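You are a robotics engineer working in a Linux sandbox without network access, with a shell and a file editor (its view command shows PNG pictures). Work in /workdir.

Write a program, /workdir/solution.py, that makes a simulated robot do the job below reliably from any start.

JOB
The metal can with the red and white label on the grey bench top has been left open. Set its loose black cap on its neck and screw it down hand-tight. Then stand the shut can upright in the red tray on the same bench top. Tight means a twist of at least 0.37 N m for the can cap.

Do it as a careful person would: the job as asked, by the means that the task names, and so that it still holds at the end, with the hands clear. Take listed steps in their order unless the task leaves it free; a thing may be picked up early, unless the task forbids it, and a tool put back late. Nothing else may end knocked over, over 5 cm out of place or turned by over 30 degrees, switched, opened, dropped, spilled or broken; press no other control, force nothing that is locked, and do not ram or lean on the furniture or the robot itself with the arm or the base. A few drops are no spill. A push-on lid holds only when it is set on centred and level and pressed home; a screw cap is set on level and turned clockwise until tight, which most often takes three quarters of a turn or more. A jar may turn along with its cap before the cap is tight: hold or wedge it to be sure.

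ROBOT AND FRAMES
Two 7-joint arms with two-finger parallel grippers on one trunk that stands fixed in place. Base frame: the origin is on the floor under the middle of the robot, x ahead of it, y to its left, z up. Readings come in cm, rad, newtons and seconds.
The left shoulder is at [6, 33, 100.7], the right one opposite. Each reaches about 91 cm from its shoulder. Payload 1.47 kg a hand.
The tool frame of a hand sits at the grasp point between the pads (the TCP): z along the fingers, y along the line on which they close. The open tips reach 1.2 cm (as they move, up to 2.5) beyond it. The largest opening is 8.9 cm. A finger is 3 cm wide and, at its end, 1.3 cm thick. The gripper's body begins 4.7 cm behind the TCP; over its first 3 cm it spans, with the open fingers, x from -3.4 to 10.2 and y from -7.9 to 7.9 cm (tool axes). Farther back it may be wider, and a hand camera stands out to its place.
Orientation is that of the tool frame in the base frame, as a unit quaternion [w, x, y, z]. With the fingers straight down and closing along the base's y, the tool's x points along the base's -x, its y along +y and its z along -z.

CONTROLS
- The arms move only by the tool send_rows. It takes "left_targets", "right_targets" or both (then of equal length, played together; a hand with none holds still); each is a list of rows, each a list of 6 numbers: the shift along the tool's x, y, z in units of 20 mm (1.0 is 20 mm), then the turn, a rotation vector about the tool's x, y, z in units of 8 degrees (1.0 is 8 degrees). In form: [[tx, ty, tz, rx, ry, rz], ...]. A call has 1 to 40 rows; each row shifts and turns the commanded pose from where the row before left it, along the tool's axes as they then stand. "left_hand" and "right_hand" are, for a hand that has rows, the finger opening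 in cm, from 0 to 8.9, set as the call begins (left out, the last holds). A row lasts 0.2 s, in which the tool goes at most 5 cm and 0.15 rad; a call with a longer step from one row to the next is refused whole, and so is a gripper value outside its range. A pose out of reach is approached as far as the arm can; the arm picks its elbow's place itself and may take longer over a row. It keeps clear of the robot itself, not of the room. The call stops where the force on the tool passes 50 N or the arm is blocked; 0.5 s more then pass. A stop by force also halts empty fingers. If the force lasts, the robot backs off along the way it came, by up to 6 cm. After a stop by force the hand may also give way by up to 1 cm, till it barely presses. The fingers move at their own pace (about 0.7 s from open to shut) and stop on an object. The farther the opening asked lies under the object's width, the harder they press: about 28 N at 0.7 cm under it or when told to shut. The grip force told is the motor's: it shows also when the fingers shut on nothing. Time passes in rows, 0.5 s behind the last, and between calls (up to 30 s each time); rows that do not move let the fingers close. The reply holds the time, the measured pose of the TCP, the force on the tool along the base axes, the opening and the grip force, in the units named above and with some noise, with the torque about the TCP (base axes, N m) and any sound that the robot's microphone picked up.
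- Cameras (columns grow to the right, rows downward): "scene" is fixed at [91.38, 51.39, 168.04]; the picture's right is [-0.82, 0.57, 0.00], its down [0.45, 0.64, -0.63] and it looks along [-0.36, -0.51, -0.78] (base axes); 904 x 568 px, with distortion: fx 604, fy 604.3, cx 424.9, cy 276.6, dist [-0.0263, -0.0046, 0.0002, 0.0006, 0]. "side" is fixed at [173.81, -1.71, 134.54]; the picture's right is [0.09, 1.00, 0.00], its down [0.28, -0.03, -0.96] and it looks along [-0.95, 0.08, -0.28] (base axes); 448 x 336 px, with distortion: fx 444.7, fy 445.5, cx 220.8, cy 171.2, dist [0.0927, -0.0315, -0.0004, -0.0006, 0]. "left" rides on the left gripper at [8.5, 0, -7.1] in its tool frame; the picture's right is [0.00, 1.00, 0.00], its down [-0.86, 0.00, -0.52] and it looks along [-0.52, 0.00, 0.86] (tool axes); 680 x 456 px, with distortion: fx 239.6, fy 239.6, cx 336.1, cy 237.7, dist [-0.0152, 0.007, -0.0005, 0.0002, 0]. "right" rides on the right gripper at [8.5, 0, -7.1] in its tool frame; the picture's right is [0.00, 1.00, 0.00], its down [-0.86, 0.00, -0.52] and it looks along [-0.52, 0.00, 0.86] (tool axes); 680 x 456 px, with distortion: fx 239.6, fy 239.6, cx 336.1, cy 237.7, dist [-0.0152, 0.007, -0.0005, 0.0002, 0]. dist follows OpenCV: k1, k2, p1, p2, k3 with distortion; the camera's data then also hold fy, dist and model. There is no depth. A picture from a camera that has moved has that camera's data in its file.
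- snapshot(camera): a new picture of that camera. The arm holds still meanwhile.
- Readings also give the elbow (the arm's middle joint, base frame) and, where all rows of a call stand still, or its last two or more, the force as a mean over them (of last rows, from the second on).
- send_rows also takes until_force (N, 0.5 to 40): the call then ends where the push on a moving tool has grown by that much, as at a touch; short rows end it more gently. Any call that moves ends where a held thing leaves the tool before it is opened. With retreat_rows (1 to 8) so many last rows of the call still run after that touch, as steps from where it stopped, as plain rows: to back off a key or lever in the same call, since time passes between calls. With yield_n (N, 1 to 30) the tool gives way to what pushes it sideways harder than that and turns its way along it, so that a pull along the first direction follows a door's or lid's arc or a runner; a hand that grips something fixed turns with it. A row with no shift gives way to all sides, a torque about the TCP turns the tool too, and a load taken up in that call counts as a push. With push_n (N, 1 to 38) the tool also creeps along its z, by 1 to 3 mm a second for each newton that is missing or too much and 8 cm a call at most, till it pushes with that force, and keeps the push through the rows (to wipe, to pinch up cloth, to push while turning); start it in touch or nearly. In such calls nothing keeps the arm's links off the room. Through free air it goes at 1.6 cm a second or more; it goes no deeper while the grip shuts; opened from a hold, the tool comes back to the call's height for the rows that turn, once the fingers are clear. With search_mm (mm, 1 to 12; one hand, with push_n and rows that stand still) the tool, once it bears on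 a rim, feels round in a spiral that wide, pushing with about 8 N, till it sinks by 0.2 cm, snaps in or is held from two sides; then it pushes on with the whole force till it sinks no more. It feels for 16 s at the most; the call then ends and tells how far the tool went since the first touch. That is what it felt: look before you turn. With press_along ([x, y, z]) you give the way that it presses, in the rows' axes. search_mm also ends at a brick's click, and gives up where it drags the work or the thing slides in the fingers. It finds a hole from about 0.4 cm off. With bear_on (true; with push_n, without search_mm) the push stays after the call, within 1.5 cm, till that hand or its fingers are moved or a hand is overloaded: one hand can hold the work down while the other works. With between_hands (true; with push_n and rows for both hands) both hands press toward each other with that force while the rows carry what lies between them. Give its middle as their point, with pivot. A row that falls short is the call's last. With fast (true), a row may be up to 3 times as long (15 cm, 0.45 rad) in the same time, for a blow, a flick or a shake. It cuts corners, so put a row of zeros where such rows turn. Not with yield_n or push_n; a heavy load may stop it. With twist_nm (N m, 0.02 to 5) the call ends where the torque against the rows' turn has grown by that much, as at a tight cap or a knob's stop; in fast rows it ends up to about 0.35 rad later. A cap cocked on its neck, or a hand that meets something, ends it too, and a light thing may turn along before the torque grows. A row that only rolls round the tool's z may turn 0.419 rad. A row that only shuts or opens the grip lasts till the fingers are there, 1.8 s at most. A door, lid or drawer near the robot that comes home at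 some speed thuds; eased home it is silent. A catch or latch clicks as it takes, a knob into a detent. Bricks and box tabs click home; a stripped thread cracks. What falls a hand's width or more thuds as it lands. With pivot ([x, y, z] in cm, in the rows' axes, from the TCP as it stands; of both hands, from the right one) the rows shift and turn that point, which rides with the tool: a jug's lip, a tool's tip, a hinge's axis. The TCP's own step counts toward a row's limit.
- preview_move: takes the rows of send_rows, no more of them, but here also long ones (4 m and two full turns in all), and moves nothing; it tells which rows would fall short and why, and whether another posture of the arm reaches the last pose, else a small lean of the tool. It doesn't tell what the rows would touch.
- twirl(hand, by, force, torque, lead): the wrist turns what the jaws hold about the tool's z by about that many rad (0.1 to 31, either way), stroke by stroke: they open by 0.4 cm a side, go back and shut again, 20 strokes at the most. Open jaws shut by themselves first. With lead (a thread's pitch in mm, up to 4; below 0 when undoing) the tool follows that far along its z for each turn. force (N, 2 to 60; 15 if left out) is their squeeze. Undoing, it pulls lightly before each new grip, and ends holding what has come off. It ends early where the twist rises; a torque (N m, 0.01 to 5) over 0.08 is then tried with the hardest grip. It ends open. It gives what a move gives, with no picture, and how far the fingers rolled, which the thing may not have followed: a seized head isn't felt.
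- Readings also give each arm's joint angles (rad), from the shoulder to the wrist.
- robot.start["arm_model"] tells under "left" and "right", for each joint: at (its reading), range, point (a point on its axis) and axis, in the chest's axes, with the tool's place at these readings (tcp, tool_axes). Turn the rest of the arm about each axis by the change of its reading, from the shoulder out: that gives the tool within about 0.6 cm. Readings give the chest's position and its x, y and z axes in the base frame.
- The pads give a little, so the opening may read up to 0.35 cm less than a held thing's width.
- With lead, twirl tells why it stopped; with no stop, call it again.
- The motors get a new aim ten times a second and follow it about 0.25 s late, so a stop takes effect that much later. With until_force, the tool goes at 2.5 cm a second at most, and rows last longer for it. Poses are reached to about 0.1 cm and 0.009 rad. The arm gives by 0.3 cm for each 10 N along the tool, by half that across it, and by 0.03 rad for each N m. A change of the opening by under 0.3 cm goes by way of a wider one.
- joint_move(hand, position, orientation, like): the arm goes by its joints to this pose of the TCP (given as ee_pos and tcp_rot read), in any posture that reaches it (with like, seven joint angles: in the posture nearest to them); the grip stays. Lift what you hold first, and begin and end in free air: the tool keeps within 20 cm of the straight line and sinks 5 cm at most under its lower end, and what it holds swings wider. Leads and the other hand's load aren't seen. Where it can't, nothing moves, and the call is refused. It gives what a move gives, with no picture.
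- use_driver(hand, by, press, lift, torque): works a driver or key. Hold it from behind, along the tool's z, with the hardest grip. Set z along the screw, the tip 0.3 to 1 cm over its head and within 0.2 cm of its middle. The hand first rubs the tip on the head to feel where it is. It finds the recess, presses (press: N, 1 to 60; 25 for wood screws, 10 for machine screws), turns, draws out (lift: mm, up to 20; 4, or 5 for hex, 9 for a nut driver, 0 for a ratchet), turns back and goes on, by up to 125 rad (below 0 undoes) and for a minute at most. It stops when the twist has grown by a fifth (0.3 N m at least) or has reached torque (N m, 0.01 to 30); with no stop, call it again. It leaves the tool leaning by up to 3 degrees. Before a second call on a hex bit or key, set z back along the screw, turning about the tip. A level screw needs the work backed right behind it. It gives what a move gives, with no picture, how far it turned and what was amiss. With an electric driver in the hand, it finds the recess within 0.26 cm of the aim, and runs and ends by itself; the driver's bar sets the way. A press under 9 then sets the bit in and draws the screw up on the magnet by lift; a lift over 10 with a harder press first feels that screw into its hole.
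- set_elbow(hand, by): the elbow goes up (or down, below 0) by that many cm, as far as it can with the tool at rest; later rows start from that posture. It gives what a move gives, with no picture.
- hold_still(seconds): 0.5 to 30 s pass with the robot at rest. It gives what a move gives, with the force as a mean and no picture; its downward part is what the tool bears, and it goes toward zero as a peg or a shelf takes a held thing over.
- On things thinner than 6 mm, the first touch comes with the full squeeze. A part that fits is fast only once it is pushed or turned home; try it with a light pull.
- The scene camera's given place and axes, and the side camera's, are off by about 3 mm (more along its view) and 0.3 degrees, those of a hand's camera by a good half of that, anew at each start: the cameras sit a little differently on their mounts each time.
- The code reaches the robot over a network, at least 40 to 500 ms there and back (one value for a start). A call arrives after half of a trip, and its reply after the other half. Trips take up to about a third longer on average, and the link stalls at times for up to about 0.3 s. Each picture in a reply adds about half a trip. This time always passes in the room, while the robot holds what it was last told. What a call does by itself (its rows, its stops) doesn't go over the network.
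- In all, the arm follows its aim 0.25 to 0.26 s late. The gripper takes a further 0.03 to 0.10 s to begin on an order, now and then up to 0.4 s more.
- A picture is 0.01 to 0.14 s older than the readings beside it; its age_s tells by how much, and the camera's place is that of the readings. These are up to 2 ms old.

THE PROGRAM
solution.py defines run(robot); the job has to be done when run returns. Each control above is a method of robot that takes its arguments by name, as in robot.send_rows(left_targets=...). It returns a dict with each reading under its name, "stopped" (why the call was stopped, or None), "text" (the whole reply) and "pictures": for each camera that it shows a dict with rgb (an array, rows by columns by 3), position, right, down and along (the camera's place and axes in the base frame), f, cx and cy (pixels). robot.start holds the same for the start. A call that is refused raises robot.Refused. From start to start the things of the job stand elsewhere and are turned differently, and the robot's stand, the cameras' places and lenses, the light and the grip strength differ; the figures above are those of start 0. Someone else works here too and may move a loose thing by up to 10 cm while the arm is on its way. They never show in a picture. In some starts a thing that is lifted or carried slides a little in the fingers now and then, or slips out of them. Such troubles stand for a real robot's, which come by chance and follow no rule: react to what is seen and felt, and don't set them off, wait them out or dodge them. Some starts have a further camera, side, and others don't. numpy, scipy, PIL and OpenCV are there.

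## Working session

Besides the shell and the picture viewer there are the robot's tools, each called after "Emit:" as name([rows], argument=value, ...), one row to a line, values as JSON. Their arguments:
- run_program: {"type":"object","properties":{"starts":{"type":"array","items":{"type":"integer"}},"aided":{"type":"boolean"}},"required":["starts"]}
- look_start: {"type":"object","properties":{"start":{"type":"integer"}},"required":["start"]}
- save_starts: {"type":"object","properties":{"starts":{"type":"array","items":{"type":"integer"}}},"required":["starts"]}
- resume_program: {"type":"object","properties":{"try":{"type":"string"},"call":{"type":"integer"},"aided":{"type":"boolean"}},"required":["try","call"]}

Start 0 reads:
t: 0.0
left_ee_pos: [37.23, 12.15, 120.84]
left_tcp_rot: [0.0, 0.0, 1.0, 0.0]
left_wrist_force: [-0.7, 0.2, 0.2]
left_torque: [-0.01, 0.0, 0.01]
left_width: 8.88
left_grip_force: 0.1
left_joint angles: [0.784, -0.239, -0.154, 1.585, -0.037, 1.794, -2.517]
left_elbow: [5.24, 34.75, 130.78]
right_ee_pos: [37.07, -12.6, 119.39]
right_tcp_rot: [0.0, 0.0, 1.0, 0.0]
right_wrist_force: [0.0, -0.2, -0.6]
right_torque: [-0.02, -0.01, 0.02]
right_width: 8.89
right_grip_force: 0.1
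right_joint angles: [1.009, -0.29, -0.33, 1.66, -0.094, 1.754, -2.466]
right_elbow: [5.46, -37.03, 130.23]
chest position: [0.02, -0.01, 100.69]
chest axes: [[1.0, -0.0002, 0.0], [0.0002, 1.0, 0.0], [0.0, 0.0, 1.0]]
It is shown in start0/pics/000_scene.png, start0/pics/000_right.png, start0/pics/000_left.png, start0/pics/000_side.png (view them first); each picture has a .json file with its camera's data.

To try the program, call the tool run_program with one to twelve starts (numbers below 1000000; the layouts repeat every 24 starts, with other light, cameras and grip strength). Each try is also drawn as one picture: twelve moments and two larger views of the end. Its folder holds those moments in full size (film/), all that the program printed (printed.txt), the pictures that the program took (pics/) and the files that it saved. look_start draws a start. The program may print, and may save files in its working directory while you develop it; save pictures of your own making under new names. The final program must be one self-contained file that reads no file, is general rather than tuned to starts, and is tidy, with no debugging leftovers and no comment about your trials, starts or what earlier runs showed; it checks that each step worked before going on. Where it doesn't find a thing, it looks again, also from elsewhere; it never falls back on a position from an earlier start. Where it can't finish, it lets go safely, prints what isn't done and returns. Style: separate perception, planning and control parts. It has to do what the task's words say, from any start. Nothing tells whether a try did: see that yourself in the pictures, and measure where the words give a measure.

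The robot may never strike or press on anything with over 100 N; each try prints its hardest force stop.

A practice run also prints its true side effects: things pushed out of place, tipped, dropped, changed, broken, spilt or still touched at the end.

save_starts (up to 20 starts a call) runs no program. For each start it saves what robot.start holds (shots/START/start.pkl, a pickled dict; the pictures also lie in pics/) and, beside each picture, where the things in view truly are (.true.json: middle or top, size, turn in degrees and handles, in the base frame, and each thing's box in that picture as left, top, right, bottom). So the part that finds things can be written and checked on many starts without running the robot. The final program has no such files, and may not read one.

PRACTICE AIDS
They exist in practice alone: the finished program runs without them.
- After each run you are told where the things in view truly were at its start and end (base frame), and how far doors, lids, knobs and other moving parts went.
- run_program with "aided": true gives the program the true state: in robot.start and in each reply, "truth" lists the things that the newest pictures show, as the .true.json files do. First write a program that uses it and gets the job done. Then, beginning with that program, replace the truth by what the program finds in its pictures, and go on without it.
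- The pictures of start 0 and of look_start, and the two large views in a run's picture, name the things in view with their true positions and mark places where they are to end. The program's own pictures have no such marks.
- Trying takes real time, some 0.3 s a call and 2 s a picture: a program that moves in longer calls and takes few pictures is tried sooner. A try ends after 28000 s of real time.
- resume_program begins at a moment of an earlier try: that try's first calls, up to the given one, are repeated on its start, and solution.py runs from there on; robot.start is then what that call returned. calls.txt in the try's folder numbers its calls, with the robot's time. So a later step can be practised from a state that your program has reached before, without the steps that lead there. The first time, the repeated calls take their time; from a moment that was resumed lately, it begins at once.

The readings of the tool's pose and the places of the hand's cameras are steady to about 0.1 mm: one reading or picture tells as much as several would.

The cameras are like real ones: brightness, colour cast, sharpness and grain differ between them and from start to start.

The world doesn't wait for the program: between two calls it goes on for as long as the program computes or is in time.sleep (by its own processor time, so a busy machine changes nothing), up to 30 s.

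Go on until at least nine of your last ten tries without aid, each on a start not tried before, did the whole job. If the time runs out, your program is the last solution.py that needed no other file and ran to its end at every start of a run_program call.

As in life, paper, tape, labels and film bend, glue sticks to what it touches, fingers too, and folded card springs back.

```bash
cd /workdir; ls -laR . | head -50; cat start0/pics/*.json; nproc; free -g; python3 -c "import cv2, scipy, numpy; print(cv2.__version__, scipy.__version__, numpy.__version__)"
```

```text
.:
total 16
drwxr-xr-x  4 agent agent 4096 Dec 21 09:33 .
drwxr-xr-x 22 root  root  4096 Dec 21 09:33 ..
drwxr-xr-x  2 agent agent 4096 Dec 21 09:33 pics
drwxr-xr-x  3 agent agent 4096 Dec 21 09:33 start0

./pics:
total 8
drwxr-xr-x 2 agent agent 4096 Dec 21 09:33 .
drwxr-xr-x 4 agent agent 4096 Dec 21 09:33 ..

./start0:
total 12
drwxr-xr-x 3 agent agent 4096 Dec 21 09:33 .
drwxr-xr-x 4 agent agent 4096 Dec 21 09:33 ..
drwxr-xr-x 2 agent agent 4096 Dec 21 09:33 pics

./start0/pics:
total 1544
drwxr-xr-x 2 agent agent   4096 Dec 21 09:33 .
drwxr-xr-x 3 agent agent   4096 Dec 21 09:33 ..
-rw-r--r-- 1 agent agent    272 Jan  1  1970 000_left.json
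-rw-r--r-- 1 agent agent 368794 Jan  1  1970 000_left.png
-rw-r--r-- 1 agent agent    274 Jan  1  1970 000_right.json
-rw-r--r-- 1 agent agent 340919 Jan  1  1970 000_right.png
-rw-r--r-- 1 agent agent    274 Jan  1  1970 000_scene.json
-rw-r--r-- 1 agent agent 655877 Jan  1  1970 000_scene.png
-rw-r--r-- 1 agent agent    276 Jan  1  1970 000_side.json
-rw-r--r-- 1 agent agent 178856 Jan  1  1970 000_side.png
{"position": [28.65, 12.2, 127.96], "right": [0.0012, 1.0, -0.0002], "down": [0.8559, -0.0009, 0.5171], "along": [0.5171, -0.0008, -0.8559], "f": 239.6, "cx": 336.1, "cy": 237.7, "fy": 239.6, "dist": [-0.0152, 0.007, -0.0005, 0.0002, 0], "model": "radial", "age_s": 0.033}{"position": [28.52, -12.63, 126.48], "right": [0.0012, 1.0, -0.0003], "down": [0.8559, -0.0008, 0.5171], "along": [0.5171, -0.0009, -0.8559], "f": 239.6, "cx": 336.1, "cy": 237.7, "fy": 239.6, "dist": [-0.0152, 0.007, -0.0005, 0.0002, 0], "model": "radial", "age_s": 0.041}{"position": [91.38, 51.39, 168.04], "right": [-0.8202, 0.5721, 0.0], "down": [0.4454, 0.6386, -0.6276], "along": [-0.359, -0.5147, -0.7786], "f": 604.0, "cx": 424.9, "cy": 276.6, "fy": 604.3, "dist": [-0.0263, -0.0046, 0.0002, 0.0006, 0], "model": "radial", "age_s": 0.046}{"position": [173.81, -1.71, 134.54], "right": [0.0882, 0.9961, 0.0], "down": [0.2837, -0.0251, -0.9586], "along": [-0.9548, 0.0845, -0.2848], "f": 444.7, "cx": 220.8, "cy": 171.2, "fy": 445.5, "dist": [0.0927, -0.0315, -0.0004, -0.0006, 0], "model": "radial", "age_s": 0.028}2
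               total        used        free      shared  buff/cache   available
Mem:               3           0           3           0           0           3
Swap:              0           0           0
4.12.0 1.16.1 2.3.5
```

View /workdir/start0/pics/000_scene.png

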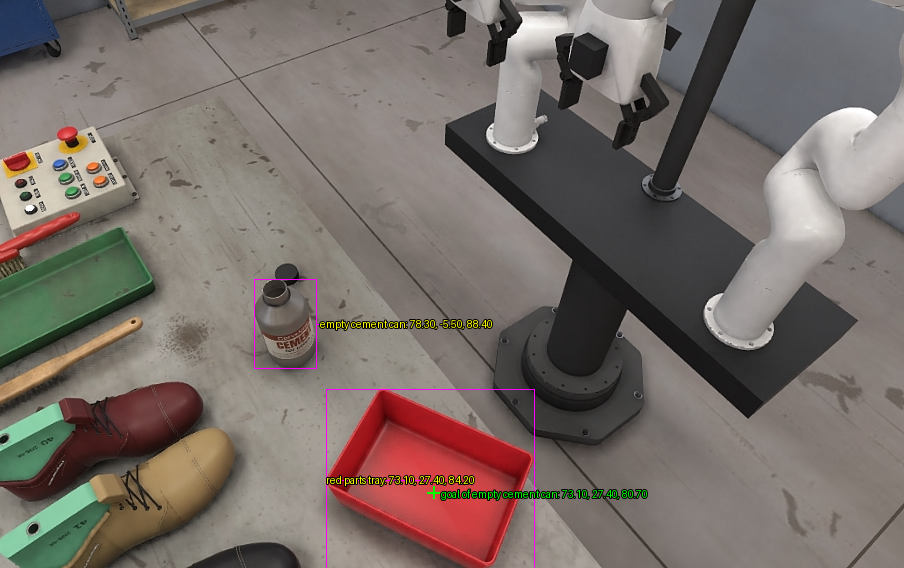

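View /workdir/start0/pics/000_right.png

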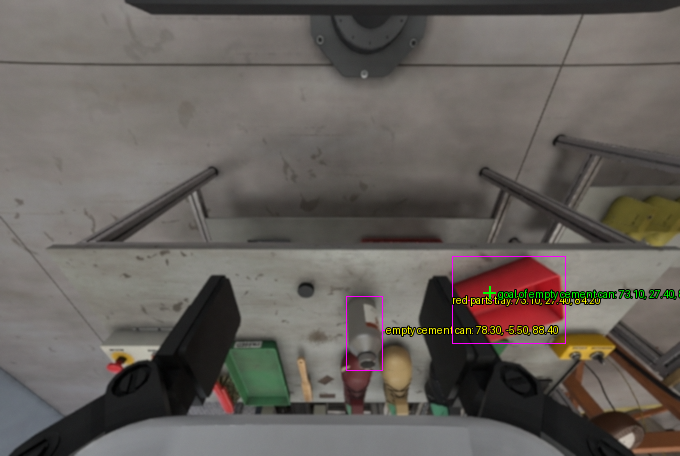

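View /workdir/start0/pics/000_left.png

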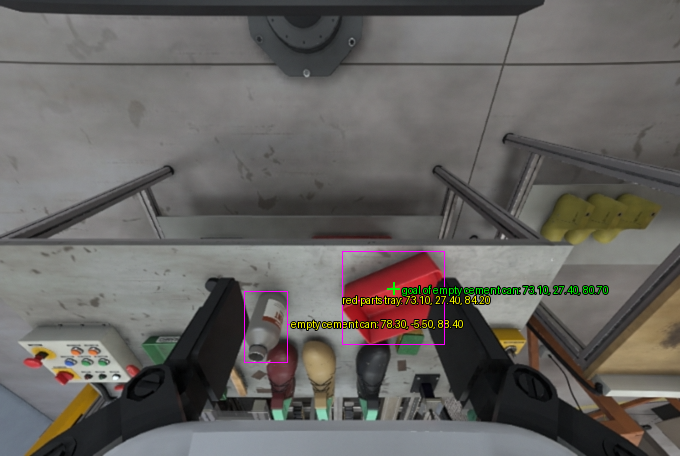

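View /workdir/start0/pics/000_side.png

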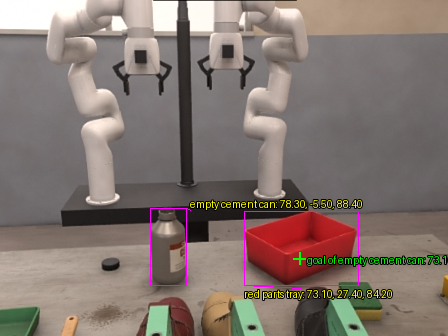

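Emit:
save_starts(starts=[0,1,2,3,4,5,6,7,8,9,10,11])

```text
shots/0: start.pkl, pics/000_scene.true.json, pics/000_right.true.json, pics/000_left.true.json, pics/000_side.true.json
shots/1: start.pkl, pics/000_scene.true.json, pics/000_right.true.json, pics/000_left.true.json, pics/000_side.true.json
shots/2: start.pkl, pics/000_scene.true.json, pics/000_right.true.json, pics/000_left.true.json, pics/000_side.true.json
shots/3: start.pkl, pics/000_scene.true.json, pics/000_right.true.json, pics/000_left.true.json, pics/000_side.true.json
shots/4: start.pkl, pics/000_scene.true.json, pics/000_right.true.json, pics/000_left.true.json, pics/000_side.true.json
shots/5: start.pkl, pics/000_scene.true.json, pics/000_right.true.json, pics/000_left.true.json, pics/000_side.true.json
shots/6: start.pkl, pics/000_scene.true.json, pics/000_right.true.json, pics/000_left.true.json, pics/000_side.true.json
shots/7: start.pkl, pics/000_scene.true.json, pics/000_right.true.json, pics/000_left.true.json, pics/000_side.true.json
shots/8: start.pkl, pics/000_scene.true.json, pics/000_right.true.json, pics/000_left.true.json, pics/000_side.true.json
shots/9: start.pkl, pics/000_scene.true.json, pics/000_right.true.json, pics/000_left.true.json, pics/000_side.true.json
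shots/10: start.pkl, pics/000_scene.true.json, pics/000_right.true.json, pics/000_left.true.json, pics/000_side.true.json
shots/11: start.pkl, pics/000_scene.true.json, pics/000_right.true.json, pics/000_left.true.json, pics/000_side.true.json
```

```bash
cd /workdir; ls -R shots/0; cat shots/0/pics/*.true.json; python3 -c "
import pickle
s=pickle.load(open('shots/0/start.pkl','rb'))
for k,v in s.items():
    if k=='pictures':
        for c,p in v.items(): print(c,{a:(b if a!='rgb' else b.shape) for a,b in p.items()})
    else: print(k,repr(v))
"
```

```text
shots/0:
pics
start.pkl

shots/0/pics:
000_left.json
000_left.png
000_left.true.json
000_right.json
000_right.png
000_right.true.json
000_scene.json
000_scene.png
000_scene.true.json
000_side.json
000_side.png
000_side.true.json
{"time_s": 0.0, "things": [{"name": "empty cement can", "centre": [78.3, -5.5, 88.4], "size": [8.0, 8.0, 16.8], "yaw": -178.0, "tilt": 0, "foot_top_z": [80.0, 96.8], "box": [244, 291, 287, 362]}, {"name": "red parts tray", "centre": [73.1, 27.4, 84.2], "size": [24.0, 16.0, 8.5], "yaw": 119.0, "tilt": 0, "foot_top_z": [80.0, 88.5], "box": [342, 251, 444, 344]}]}{"time_s": 0.0, "things": [{"name": "empty cement can", "centre": [78.3, -5.5, 88.4], "size": [8.0, 8.0, 16.8], "yaw": -178.0, "tilt": 0, "foot_top_z": [80.0, 96.8], "box": [346, 296, 382, 370]}, {"name": "red parts tray", "centre": [73.1, 27.4, 84.2], "size": [24.0, 16.0, 8.5], "yaw": 119.0, "tilt": 0, "foot_top_z": [80.0, 88.5], "box": [452, 256, 565, 343]}]}{"time_s": 0.0, "things": [{"name": "empty cement can", "centre": [78.3, -5.5, 88.4], "size": [8.0, 8.0, 16.8], "yaw": -178.0, "tilt": 0, "foot_top_z": [80.0, 96.8], "box": [254, 279, 316, 368]}, {"name": "red parts tray", "centre": [73.1, 27.4, 84.2], "size": [24.0, 16.0, 8.5],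 "yaw": 119.0, "tilt": 0, "foot_top_z": [80.0, 88.5], "box": [326, 389, 534, 574]}]}{"time_s": 0.0, "things": [{"name": "empty cement can", "centre": [78.3, -5.5, 88.4], "size": [8.0, 8.0, 16.8], "yaw": -178.0, "tilt": 0, "foot_top_z": [80.0, 96.8], "box": [150, 208, 186, 285]}, {"name": "red parts tray", "centre": [73.1, 27.4, 84.2], "size": [24.0, 16.0, 8.5], "yaw": 119.0, "tilt": 0, "foot_top_z": [80.0, 88.5], "box": [244, 211, 358, 285]}]}stopped None
text 't: 0.0\nleft_ee_pos: [37.23, 12.15, 120.84]\nleft_tcp_rot: [0.0, 0.0, 1.0, 0.0]\nleft_wrist_force: [-0.7, 0.2, 0.2]\nleft_torque: [-0.01, 0.0, 0.01]\nleft_width: 8.88\nleft_grip_force: 0.1\nleft_joint angles: [0.784, -0.239, -0.154, 1.585, -0.037, 1.794, -2.517]\nleft_elbow: [5.24, 34.75, 130.78]\nright_ee_pos: [37.07, -12.6, 119.39]\nright_tcp_rot: [0.0, 0.0, 1.0, 0.0]\nright_wrist_force: [0.0, -0.2, -0.6]\nright_torque: [-0.02, -0.01, 0.02]\nright_width: 8.89\nright_grip_force: 0.1\nright_joint angles: [1.009, -0.29, -0.33, 1.66, -0.094, 1.754, -2.466]\nright_elbow: [5.46, -37.03, 130.23]\nchest position: [0.02, -0.01, 100.69]\nchest axes: [[1.0, -0.0002, 0.0], [0.0002, 1.0, 0.0], [0.0, 0.0, 1.0]]'
t 0.0
left_ee_pos [37.23, 12.15, 120.84]
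left_tcp_rot [0.0, 0.0, 1.0, 0.0]
left_wrist_force [-0.7, 0.2, 0.2]
left_torque [-0.01, 0.0, 0.01]
left_width 8.88
left_grip_force 0.1
left_joint angles [0.784, -0.239, -0.154, 1.585, -0.037, 1.794, -2.517]
left_elbow [5.24, 34.75, 130.78]
right_ee_pos [37.07, -12.6, 119.39]
right_tcp_rot [0.0, 0.0, 1.0, 0.0]
right_wrist_force [0.0, -0.2, -0.6]
right_torque [-0.02, -0.01, 0.02]
right_width 8.89
right_grip_force 0.1
right_joint angles [1.009, -0.29, -0.33, 1.66, -0.094, 1.754, -2.466]
right_elbow [5.46, -37.03, 130.23]
chest position [0.02, -0.01, 100.69]
chest axes [[1.0, -0.0002, 0.0], [0.0002, 1.0, 0.0], [0.0, 0.0, 1.0]]
scene {'position': array([ 91.38,  51.39, 168.04]), 'right': array([-0.8202,  0.5721,  0.    ]), 'down': array([ 0.4454,  0.6386, -0.6276]), 'along': array([-0.359 , -0.5147, -0.7786]), 'f': 604.0, 'cx': 424.9, 'cy': 276.6, 'fy': 604.3, 'dist': array([-0.0263, -0.0046,  0.0002,  0.0006,  0.    ]), 'model': 'radial', 'age_s': 0.046, 'rgb': (568, 904, 3)}
right {'position': array([ 28.52, -12.63, 126.48]), 'right': array([ 1.2e-03,  1.0e+00, -3.0e-04]), 'down': array([ 8.559e-01, -8.000e-04,  5.171e-01]), 'along': array([ 0.5171, -0.0009, -0.8559]), 'f': 239.6, 'cx': 336.1, 'cy': 237.7, 'fy': 239.6, 'dist': array([-0.0152,  0.007 , -0.0005,  0.0002,  0.    ]), 'model': 'radial', 'age_s': 0.041, 'rgb': (456, 680, 3)}
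left {'position': array([ 28.65,  12.2 , 127.96]), 'right': array([ 1.2e-03,  1.0e+00, -2.0e-04]), 'down': array([ 0.8559, -0.0009,  0.5171]), 'along': array([ 5.171e-01, -8.000e-04, -8.559e-01]), 'f': 239.6, 'cx': 336.1, 'cy': 237.7, 'fy': 239.6, 'dist': array([-0.0152,  0.007 , -0.0005,  0.0002,  0.    ]), 'model': 'radial', 'age_s': 0.033, 'rgb': (456, 680, 3)}
side {'position': array([173.81,  -1.71, 134.54]), 'right': array([0.0882, 0.9961, 0.    ]), 'down': array([ 0.2837, -0.0251, -0.9586]), 'along': array([-0.9548,  0.0845, -0.2848]), 'f': 444.7, 'cx': 220.8, 'cy': 171.2, 'fy': 445.5, 'dist': array([ 0.0927, -0.0315, -0.0004, -0.0006,  0.    ]), 'model': 'radial', 'age_s': 0.028, 'rgb': (336, 448, 3)}
arm_model {'left': {'at': [0.78313, -0.23946, -0.15359, 1.58389, -0.03718, 1.79402, -2.51624], 'range': [[-3.05433, 3.05433], [-2.02458, 2.05949], [-3.05433, 3.05433], [-0.05236, 3.15905], [-3.05433, 3.05433], [-1.65806, 3.10669], [-3.05433, 3.05433]], 'point': [[6.0, 33.0, 0.0], [6.0, 33.0, 0.0], [1.08, 37.9, 28.46], [5.21, 34.92, 29.69], [31.07, 16.6, 44.83], [31.07, 16.6, 44.83], [37.23, 12.14, 35.14]], 'axis': [[0.0, 0.0, -1.0], [0.7055, 0.7087, 0.0], [0.1681, -0.1673, -0.9715], [0.5919, 0.8052, -0.0363], [-0.7905, 0.571, -0.2215], [0.5856, 0.8106, 0.0], [-0.0001, 0.0, 1.0]], 'slides': [False, False, False, False, False, False, False], 'tcp': [37.23, 12.14, 20.16], 'tool_axes': [[-1.0, 0.0002, -0.0001], [0.0002, 1.0, 0.0], [0.0001, 0.0, -1.0]]}, 'right': {'at': [1.00915, -0.28955, -0.32917, 1.66051, -0.09407, 1.75493, -2.46598], 'range': [[-3.05433, 3.05433], [-2.02458, 2.05949], [-3.05433, 3.05433], [-0.05236, 3.15905], [-3.05433, 3.05433], [-1.65806, 3.10669], [-3.05433, 3.05433]], 'point': [[6.0, -33.0, 0.0], [6.0, -33.0, 0.0], [1.55, -40.08, 28.08], [5.52, -36.95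, 29.5], [31.15, -17.35, 43.36], [31.15, -17.35, 43.36], [37.08, -12.6, 33.66]], 'axis': [[0.0, 0.0, 1.0], [-0.8464, 0.5326, 0.0], [-0.152, -0.2416, 0.9584], [-0.636, 0.7662, 0.0923], [0.7672, 0.6147, 0.1831], [-0.6253, 0.7804, -0.0001], [0.0001, 0.0, -1.0]], 'slides': [False, False, False, False, False, False, False], 'tcp': [37.08, -12.6, 18.68], 'tool_axes': [[-1.0, 0.0002, -0.0001], [0.0002, 1.0, 0.0], [0.0001, 0.0, -1.0]]}}
```

Emit:
save_starts(starts=[12,13,14,15,16,17,18,19,20,21,22,23])

```text
shots/12: start.pkl, pics/000_scene.true.json, pics/000_right.true.json, pics/000_left.true.json, pics/000_side.true.json
shots/13: start.pkl, pics/000_scene.true.json, pics/000_right.true.json, pics/000_left.true.json, pics/000_side.true.json
shots/14: start.pkl, pics/000_scene.true.json, pics/000_right.true.json, pics/000_left.true.json, pics/000_side.true.json
shots/15: start.pkl, pics/000_scene.true.json, pics/000_right.true.json, pics/000_left.true.json, pics/000_side.true.json
shots/16: start.pkl, pics/000_scene.true.json, pics/000_right.true.json, pics/000_left.true.json, pics/000_side.true.json
shots/17: start.pkl, pics/000_scene.true.json, pics/000_right.true.json, pics/000_left.true.json, pics/000_side.true.json
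shots/18: start.pkl, pics/000_scene.true.json, pics/000_right.true.json, pics/000_left.true.json, pics/000_side.true.json
shots/19: start.pkl, pics/000_scene.true.json, pics/000_right.true.json, pics/000_left.true.json, pics/000_side.true.json
shots/20: start.pkl, pics/000_scene.true.json, pics/000_right.true.json, pics/000_left.true.json, pics/000_side.true.json
shots/21: start.pkl, pics/000_scene.true.json, pics/000_right.true.json, pics/000_left.true.json, pics/000_side.true.json
shots/22: start.pkl, pics/000_scene.true.json, pics/000_right.true.json, pics/000_left.true.json, pics/000_side.true.json
shots/23: start.pkl, pics/000_scene.true.json, pics/000_right.true.json, pics/000_left.true.json, pics/000_side.true.json
```

```bash
cd /workdir; cat > summ.py <<'E'
import pickle,json,glob,numpy as np,sys
from PIL import Image, ImageDraw
ss=sorted(int(p.split('/')[1]) for p in glob.glob('shots/*/start.pkl'))
for i in ss:
    s=pickle.load(open(f'shots/{i}/start.pkl','rb'))
    th={}
    for f in glob.glob(f'shots/{i}/pics/*.true.json'):
        for t in json.load(open(f))['things']: th[t['name']]=t
    sc=s['pictures']['scene']
    print(i,list(s['pictures']),s['chest position'],s['left_ee_pos'],s['right_ee_pos'],sc['position'],sc['along'],sc['f'],sc['rgb'].shape,s['pictures']['left']['f'])
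    for n,t in th.items(): print('    ',n,t['centre'],t['size'],t['yaw'],t['foot_top_z'])
for k in range(0,len(ss),6):
    im=Image.new('RGB',(904*2,568*3))
    for j,i in enumerate(ss[k:k+6]):
        a=Image.open(f'shots/{i}/pics/000_scene.png'); ImageDraw.Draw(a).text((5,5),str(i),fill='yellow')
        im.paste(a,((j%2)*904,(j//2)*568))
    im.save(f'pics/sheet{k//6}.png')
E
python3 summ.py
```

```text
0 ['scene', 'right', 'left', 'side'] [0.02, -0.01, 100.69] [37.23, 12.15, 120.84] [37.07, -12.6, 119.39] [ 91.38  51.39 168.04] [-0.359  -0.5147 -0.7786] 604.0 (568, 904, 3) 239.6
     empty cement can [78.3, -5.5, 88.4] [8.0, 8.0, 16.8] -178.0 [80.0, 96.8]
     red parts tray [73.1, 27.4, 84.2] [24.0, 16.0, 8.5] 119.0 [80.0, 88.5]
1 ['scene', 'right', 'left', 'side'] [-0.01, -0.01, 100.71] [37.8, 10.18, 113.87] [34.92, -17.71, 119.13] [ 96.68  71.23 201.66] [-0.3508 -0.488  -0.7992] 787.1 (568, 904, 3) 239.6
     empty cement can [58.4, -11.5, 88.4] [8.0, 8.0, 16.8] -2.0 [80.0, 96.8]
     red parts tray [65.3, 37.9, 84.2] [24.0, 16.0, 8.5] -22.0 [80.0, 88.5]
2 ['scene', 'right', 'left', 'side'] [0.01, 0.01, 100.7] [36.87, 13.26, 120.47] [36.43, -14.37, 112.29] [ 97.69  64.13 152.17] [-0.4343 -0.6311 -0.6427] 700.0 (568, 904, 3) 239.6
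     empty cement can [75.6, -1.4, 88.4] [8.0, 8.0, 16.8] -69.0 [80.0, 96.8]
     red parts tray [71.0, 28.3, 84.2] [24.0, 16.0, 8.5] -109.0 [80.0, 88.5]
3 ['scene', 'right', 'left', 'side'] [-0.01, 0.0, 100.69] [34.76, 18.02, 121.31] [37.0, -12.79, 113.98] [ 92.8   42.4  167.27] [-0.4391 -0.4072 -0.8009] 663.0 (568, 904, 3) 239.6
     empty cement can [77.1, 9.1, 88.4] [8.0, 8.0, 16.8] -177.0 [80.0, 96.8]
     red parts tray [67.7, 29.2, 84.2] [24.0, 16.0, 8.5] -89.0 [80.0, 88.5]
     can cap [67.0, -15.0, 80.8] [4.2, 4.2, 1.6] -90.0 [80.0, 81.6]
4 ['scene', 'right', 'left', 'side'] [0.0, 0.01, 100.69] [37.01, 12.82, 116.65] [35.64, -16.21, 118.42] [ 90.56  79.04 148.62] [-0.2877 -0.7928 -0.5373] 752.9 (568, 904, 3) 239.6
     empty cement can [88.1, -1.5, 88.4] [8.0, 8.0, 16.8] -7.0 [80.0, 96.8]
     red parts tray [70.9, 22.6, 84.2] [24.0, 16.0, 8.5] -43.0 [80.0, 88.5]
5 ['scene', 'right', 'left', 'side'] [-0.01, -0.01, 100.69] [36.26, 14.85, 116.99] [38.14, -8.81, 119.27] [109.01   5.84 173.41] [-0.5762  0.0675 -0.8145] 750.4 (568, 904, 3) 239.6
     empty cement can [71.9, 2.2, 88.4] [8.0, 8.0, 16.8] 33.0 [80.0, 96.8]
     red parts tray [72.0, 37.5, 84.2] [24.0, 16.0, 8.5] 77.0 [80.0, 88.5]
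6 ['scene', 'right', 'left', 'side'] [-0.02, -0.02, 100.69] [36.58, 13.94, 111.07] [35.71, -16.07, 115.17] [ 99.83 -33.31 163.4 ] [-0.5062  0.4212 -0.7526] 588.1 (568, 904, 3) 239.6
     empty cement can [81.4, -7.7, 88.4] [8.0, 8.0, 16.8] 77.0 [80.0, 96.8]
     red parts tray [66.1, 33.0, 84.2] [24.0, 16.0, 8.5] 35.0 [80.0, 88.5]
7 ['scene', 'right', 'left', 'side'] [0.01, -0.01, 100.69] [41.75, 19.99, 113.65] [35.47, -16.56, 118.88] [ 94.01  72.88 153.07] [-0.4114 -0.6687 -0.6193] 618.5 (568, 904, 3) 239.6
     empty cement can [73.7, -5.6, 88.4] [8.0, 8.0, 16.8] -4.0 [80.0, 96.8]
     red parts tray [71.4, 38.2, 84.2] [24.0, 16.0, 8.5] -15.0 [80.0, 88.5]
8 ['scene', 'right', 'left', 'side'] [-0.02, 0.0, 100.68] [34.36, 18.8, 110.8] [36.56, -14.01, 113.88] [ 79.17 -53.56 150.11] [-0.2932  0.6993 -0.6519] 599.0 (568, 904, 3) 239.6
     empty cement can [79.3, -1.1, 88.4] [8.0, 8.0, 16.8] 147.0 [80.0, 96.8]
     red parts tray [73.3, 27.8, 84.2] [24.0, 16.0, 8.5] 116.0 [80.0, 88.5]
9 ['scene', 'right', 'left', 'side'] [0.01, 0.01, 100.69] [36.64, 13.82, 113.4] [35.06, -17.42, 121.53] [ 91.28  76.52 153.63] [-0.3145 -0.7433 -0.5905] 646.2 (568, 904, 3) 239.6
     empty cement can [82.6, -13.9, 88.4] [8.0, 8.0, 16.8] 92.0 [80.0, 96.8]
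     red parts tray [73.5, 30.3, 84.2] [24.0, 16.0, 8.5] -21.0 [80.0, 88.5]
10 ['scene', 'right', 'left', 'side'] [0.02, 0.01, 100.74] [38.31, 8.13, 111.11] [38.07, -26.32, 111.55] [ 94.21 -60.51 144.86] [-0.5035  0.661  -0.5565] 787.1 (568, 904, 3) 239.6
     empty cement can [73.4, -10.2, 88.4] [8.0, 8.0, 16.8] -84.0 [80.0, 96.8]
     red parts tray [70.0, 6.5, 84.2] [24.0, 16.0, 8.5] 8.0 [80.0, 88.5]
     can cap [67.0, -20.0, 80.8] [4.2, 4.2, 1.6] -90.0 [80.0, 81.6]
11 ['scene', 'right', 'left', 'side'] [-0.0, 0.01, 100.7] [35.96, 15.53, 115.59] [35.55, -16.37, 117.29] [ 84.67  61.93 158.11] [-0.3245 -0.6418 -0.6948] 632.8 (568, 904, 3) 239.6
     empty cement can [70.3, -10.2, 88.4] [8.0, 8.0, 16.8] 180.0 [80.0, 96.8]
     red parts tray [70.4, 23.0, 84.2] [24.0, 16.0, 8.5] 70.0 [80.0, 88.5]
12 ['scene', 'right', 'left', 'side'] [-0.02, 0.01, 100.7] [33.56, 20.19, 117.94] [37.84, -10.1, 112.6] [ 85.04  72.03 171.76] [-0.2348 -0.5361 -0.8109] 571.7 (568, 904, 3) 239.6
     empty cement can [83.6, -0.6, 88.4] [8.0, 8.0, 16.8] 136.0 [80.0, 96.8]
     red parts tray [71.0, 47.4, 84.2] [24.0, 16.0, 8.5] -54.0 [80.0, 88.5]
13 ['scene', 'right', 'left', 'side'] [0.0, 0.0, 100.67] [39.47, 24.19, 113.14] [36.63, -13.83, 119.39] [106.24 -32.   155.97] [-0.5657  0.4385 -0.6983] 656.7 (568, 904, 3) 239.6
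     empty cement can [66.8, 3.0, 88.4] [8.0, 8.0, 16.8] 38.0 [80.0, 96.8]
     red parts tray [72.8, 29.7, 84.2] [24.0, 16.0, 8.5] 80.0 [80.0, 88.5]
14 ['scene', 'right', 'left', 'side'] [-0.0, -0.01, 100.69] [35.3, 16.97, 111.57] [36.63, -13.82, 114.52] [ 70.   -40.27 165.51] [-0.1823  0.5872 -0.7886] 628.1 (568, 904, 3) 239.6
     empty cement can [79.8, 9.1, 88.4] [8.0, 8.0, 16.8] 151.0 [80.0, 96.8]
     red parts tray [67.0, 30.9, 84.2] [24.0, 16.0, 8.5] -78.0 [80.0, 88.5]
15 ['scene', 'right', 'left', 'side'] [-0.01, -0.01, 100.7] [35.67, 16.17, 121.16] [37.52, -11.27, 111.69] [117.17   7.9  169.12] [-0.6372  0.0779 -0.7668] 646.2 (568, 904, 3) 239.6
     empty cement can [81.8, -9.2, 88.4] [8.0, 8.0, 16.8] 41.0 [80.0, 96.8]
     red parts tray [71.6, 40.3, 84.2] [24.0, 16.0, 8.5] 15.0 [80.0, 88.5]
16 ['scene', 'right', 'left', 'side'] [0.0, -0.0, 100.7] [35.07, 17.43, 115.74] [36.95, -12.97, 115.75] [ 80.06 -32.28 169.79] [-0.2891  0.4667 -0.8358] 622.7 (568, 904, 3) 239.6
     empty cement can [76.7, -3.3, 88.4] [8.0, 8.0, 16.8] 129.0 [80.0, 96.8]
     red parts tray [74.3, 34.0, 84.2] [24.0, 16.0, 8.5] 67.0 [80.0, 88.5]
17 ['scene', 'right', 'left', 'side'] [-0.01, -0.0, 100.68] [36.1, 15.15, 118.21] [35.85, -15.73, 119.62] [105.06 -11.48 168.13] [-0.5573  0.1756 -0.8115] 630.8 (568, 904, 3) 239.6
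     empty cement can [78.4, -8.7, 88.4] [8.0, 8.0, 16.8] -73.0 [80.0, 96.8]
     red parts tray [72.4, 19.6, 84.2] [24.0, 16.0, 8.5] -90.0 [80.0, 88.5]
18 ['scene', 'right', 'left', 'side'] [0.0, -0.0, 100.7] [37.07, 12.65, 118.6] [36.47, -14.26, 114.71] [ 97.36 -20.84 169.16] [-0.462   0.3193 -0.8274] 638.0 (568, 904, 3) 239.6
     empty cement can [77.5, -6.4, 88.4] [8.0, 8.0, 16.8] -7.0 [80.0, 96.8]
     red parts tray [70.8, 30.5, 84.2] [24.0, 16.0, 8.5] 23.0 [80.0, 88.5]
19 ['scene', 'right', 'left', 'side'] [0.0, -0.01, 100.7] [37.29, 11.98, 120.87] [33.69, -19.95, 113.99] [100.91  52.58 153.12] [-0.5004 -0.6176 -0.6068] 787.1 (568, 904, 3) 239.6
     empty cement can [73.2, -9.8, 88.4] [8.0, 8.0, 16.8] -109.0 [80.0, 96.8]
     red parts tray [74.0, 10.7, 84.2] [24.0, 16.0, 8.5] -151.0 [80.0, 88.5]
20 ['scene', 'right', 'left', 'side'] [0.01, 0.01, 100.71] [36.51, 14.19, 116.3] [37.0, -12.81, 112.17] [ 79.96 -57.9  154.98] [-0.2839  0.695  -0.6606] 599.8 (568, 904, 3) 239.6
     empty cement can [80.6, 3.9, 88.4] [8.0, 8.0, 16.8] -59.0 [80.0, 96.8]
     red parts tray [67.6, 31.8, 84.2] [24.0, 16.0, 8.5] -152.0 [80.0, 88.5]
     can cap [67.0, -25.0, 80.8] [4.2, 4.2, 1.6] -90.0 [80.0, 81.6]
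21 ['scene', 'right', 'left', 'side'] [-0.01, 0.0, 100.69] [37.8, 10.22, 117.51] [35.39, -16.81, 113.35] [ 91.46  58.49 159.33] [-0.3263 -0.6384 -0.6971] 712.6 (568, 904, 3) 239.6
     empty cement can [83.6, -5.4, 88.4] [8.0, 8.0, 16.8] 32.0 [80.0, 96.8]
     red parts tray [70.7, 18.8, 84.2] [24.0, 16.0, 8.5] 69.0 [80.0, 88.5]
22 ['scene', 'right', 'left', 'side'] [-0.01, -0.0, 100.69] [36.63, 13.87, 115.36] [35.3, -16.94, 110.61] [ 80.88 -52.54 158.97] [-0.2658  0.5957 -0.7579] 626.0 (568, 904, 3) 239.6
     empty cement can [78.1, -7.9, 88.4] [8.0, 8.0, 16.8] -88.0 [80.0, 96.8]
     red parts tray [80.8, 11.0, 84.2] [24.0, 16.0, 8.5] -102.0 [80.0, 88.5]
23 ['scene', 'right', 'left', 'side'] [0.01, -0.01, 100.71] [37.46, 11.38, 116.54] [34.53, -18.46, 117.29] [ 61.14 -64.23 151.6 ] [-0.0608  0.7557 -0.652 ] 680.4 (568, 904, 3) 239.6
     empty cement can [79.0, -12.1, 88.4] [8.0, 8.0, 16.8] -49.0 [80.0, 96.8]
     red parts tray [70.9, 8.2, 84.2] [24.0, 16.0, 8.5] -2.0 [80.0, 88.5]
```

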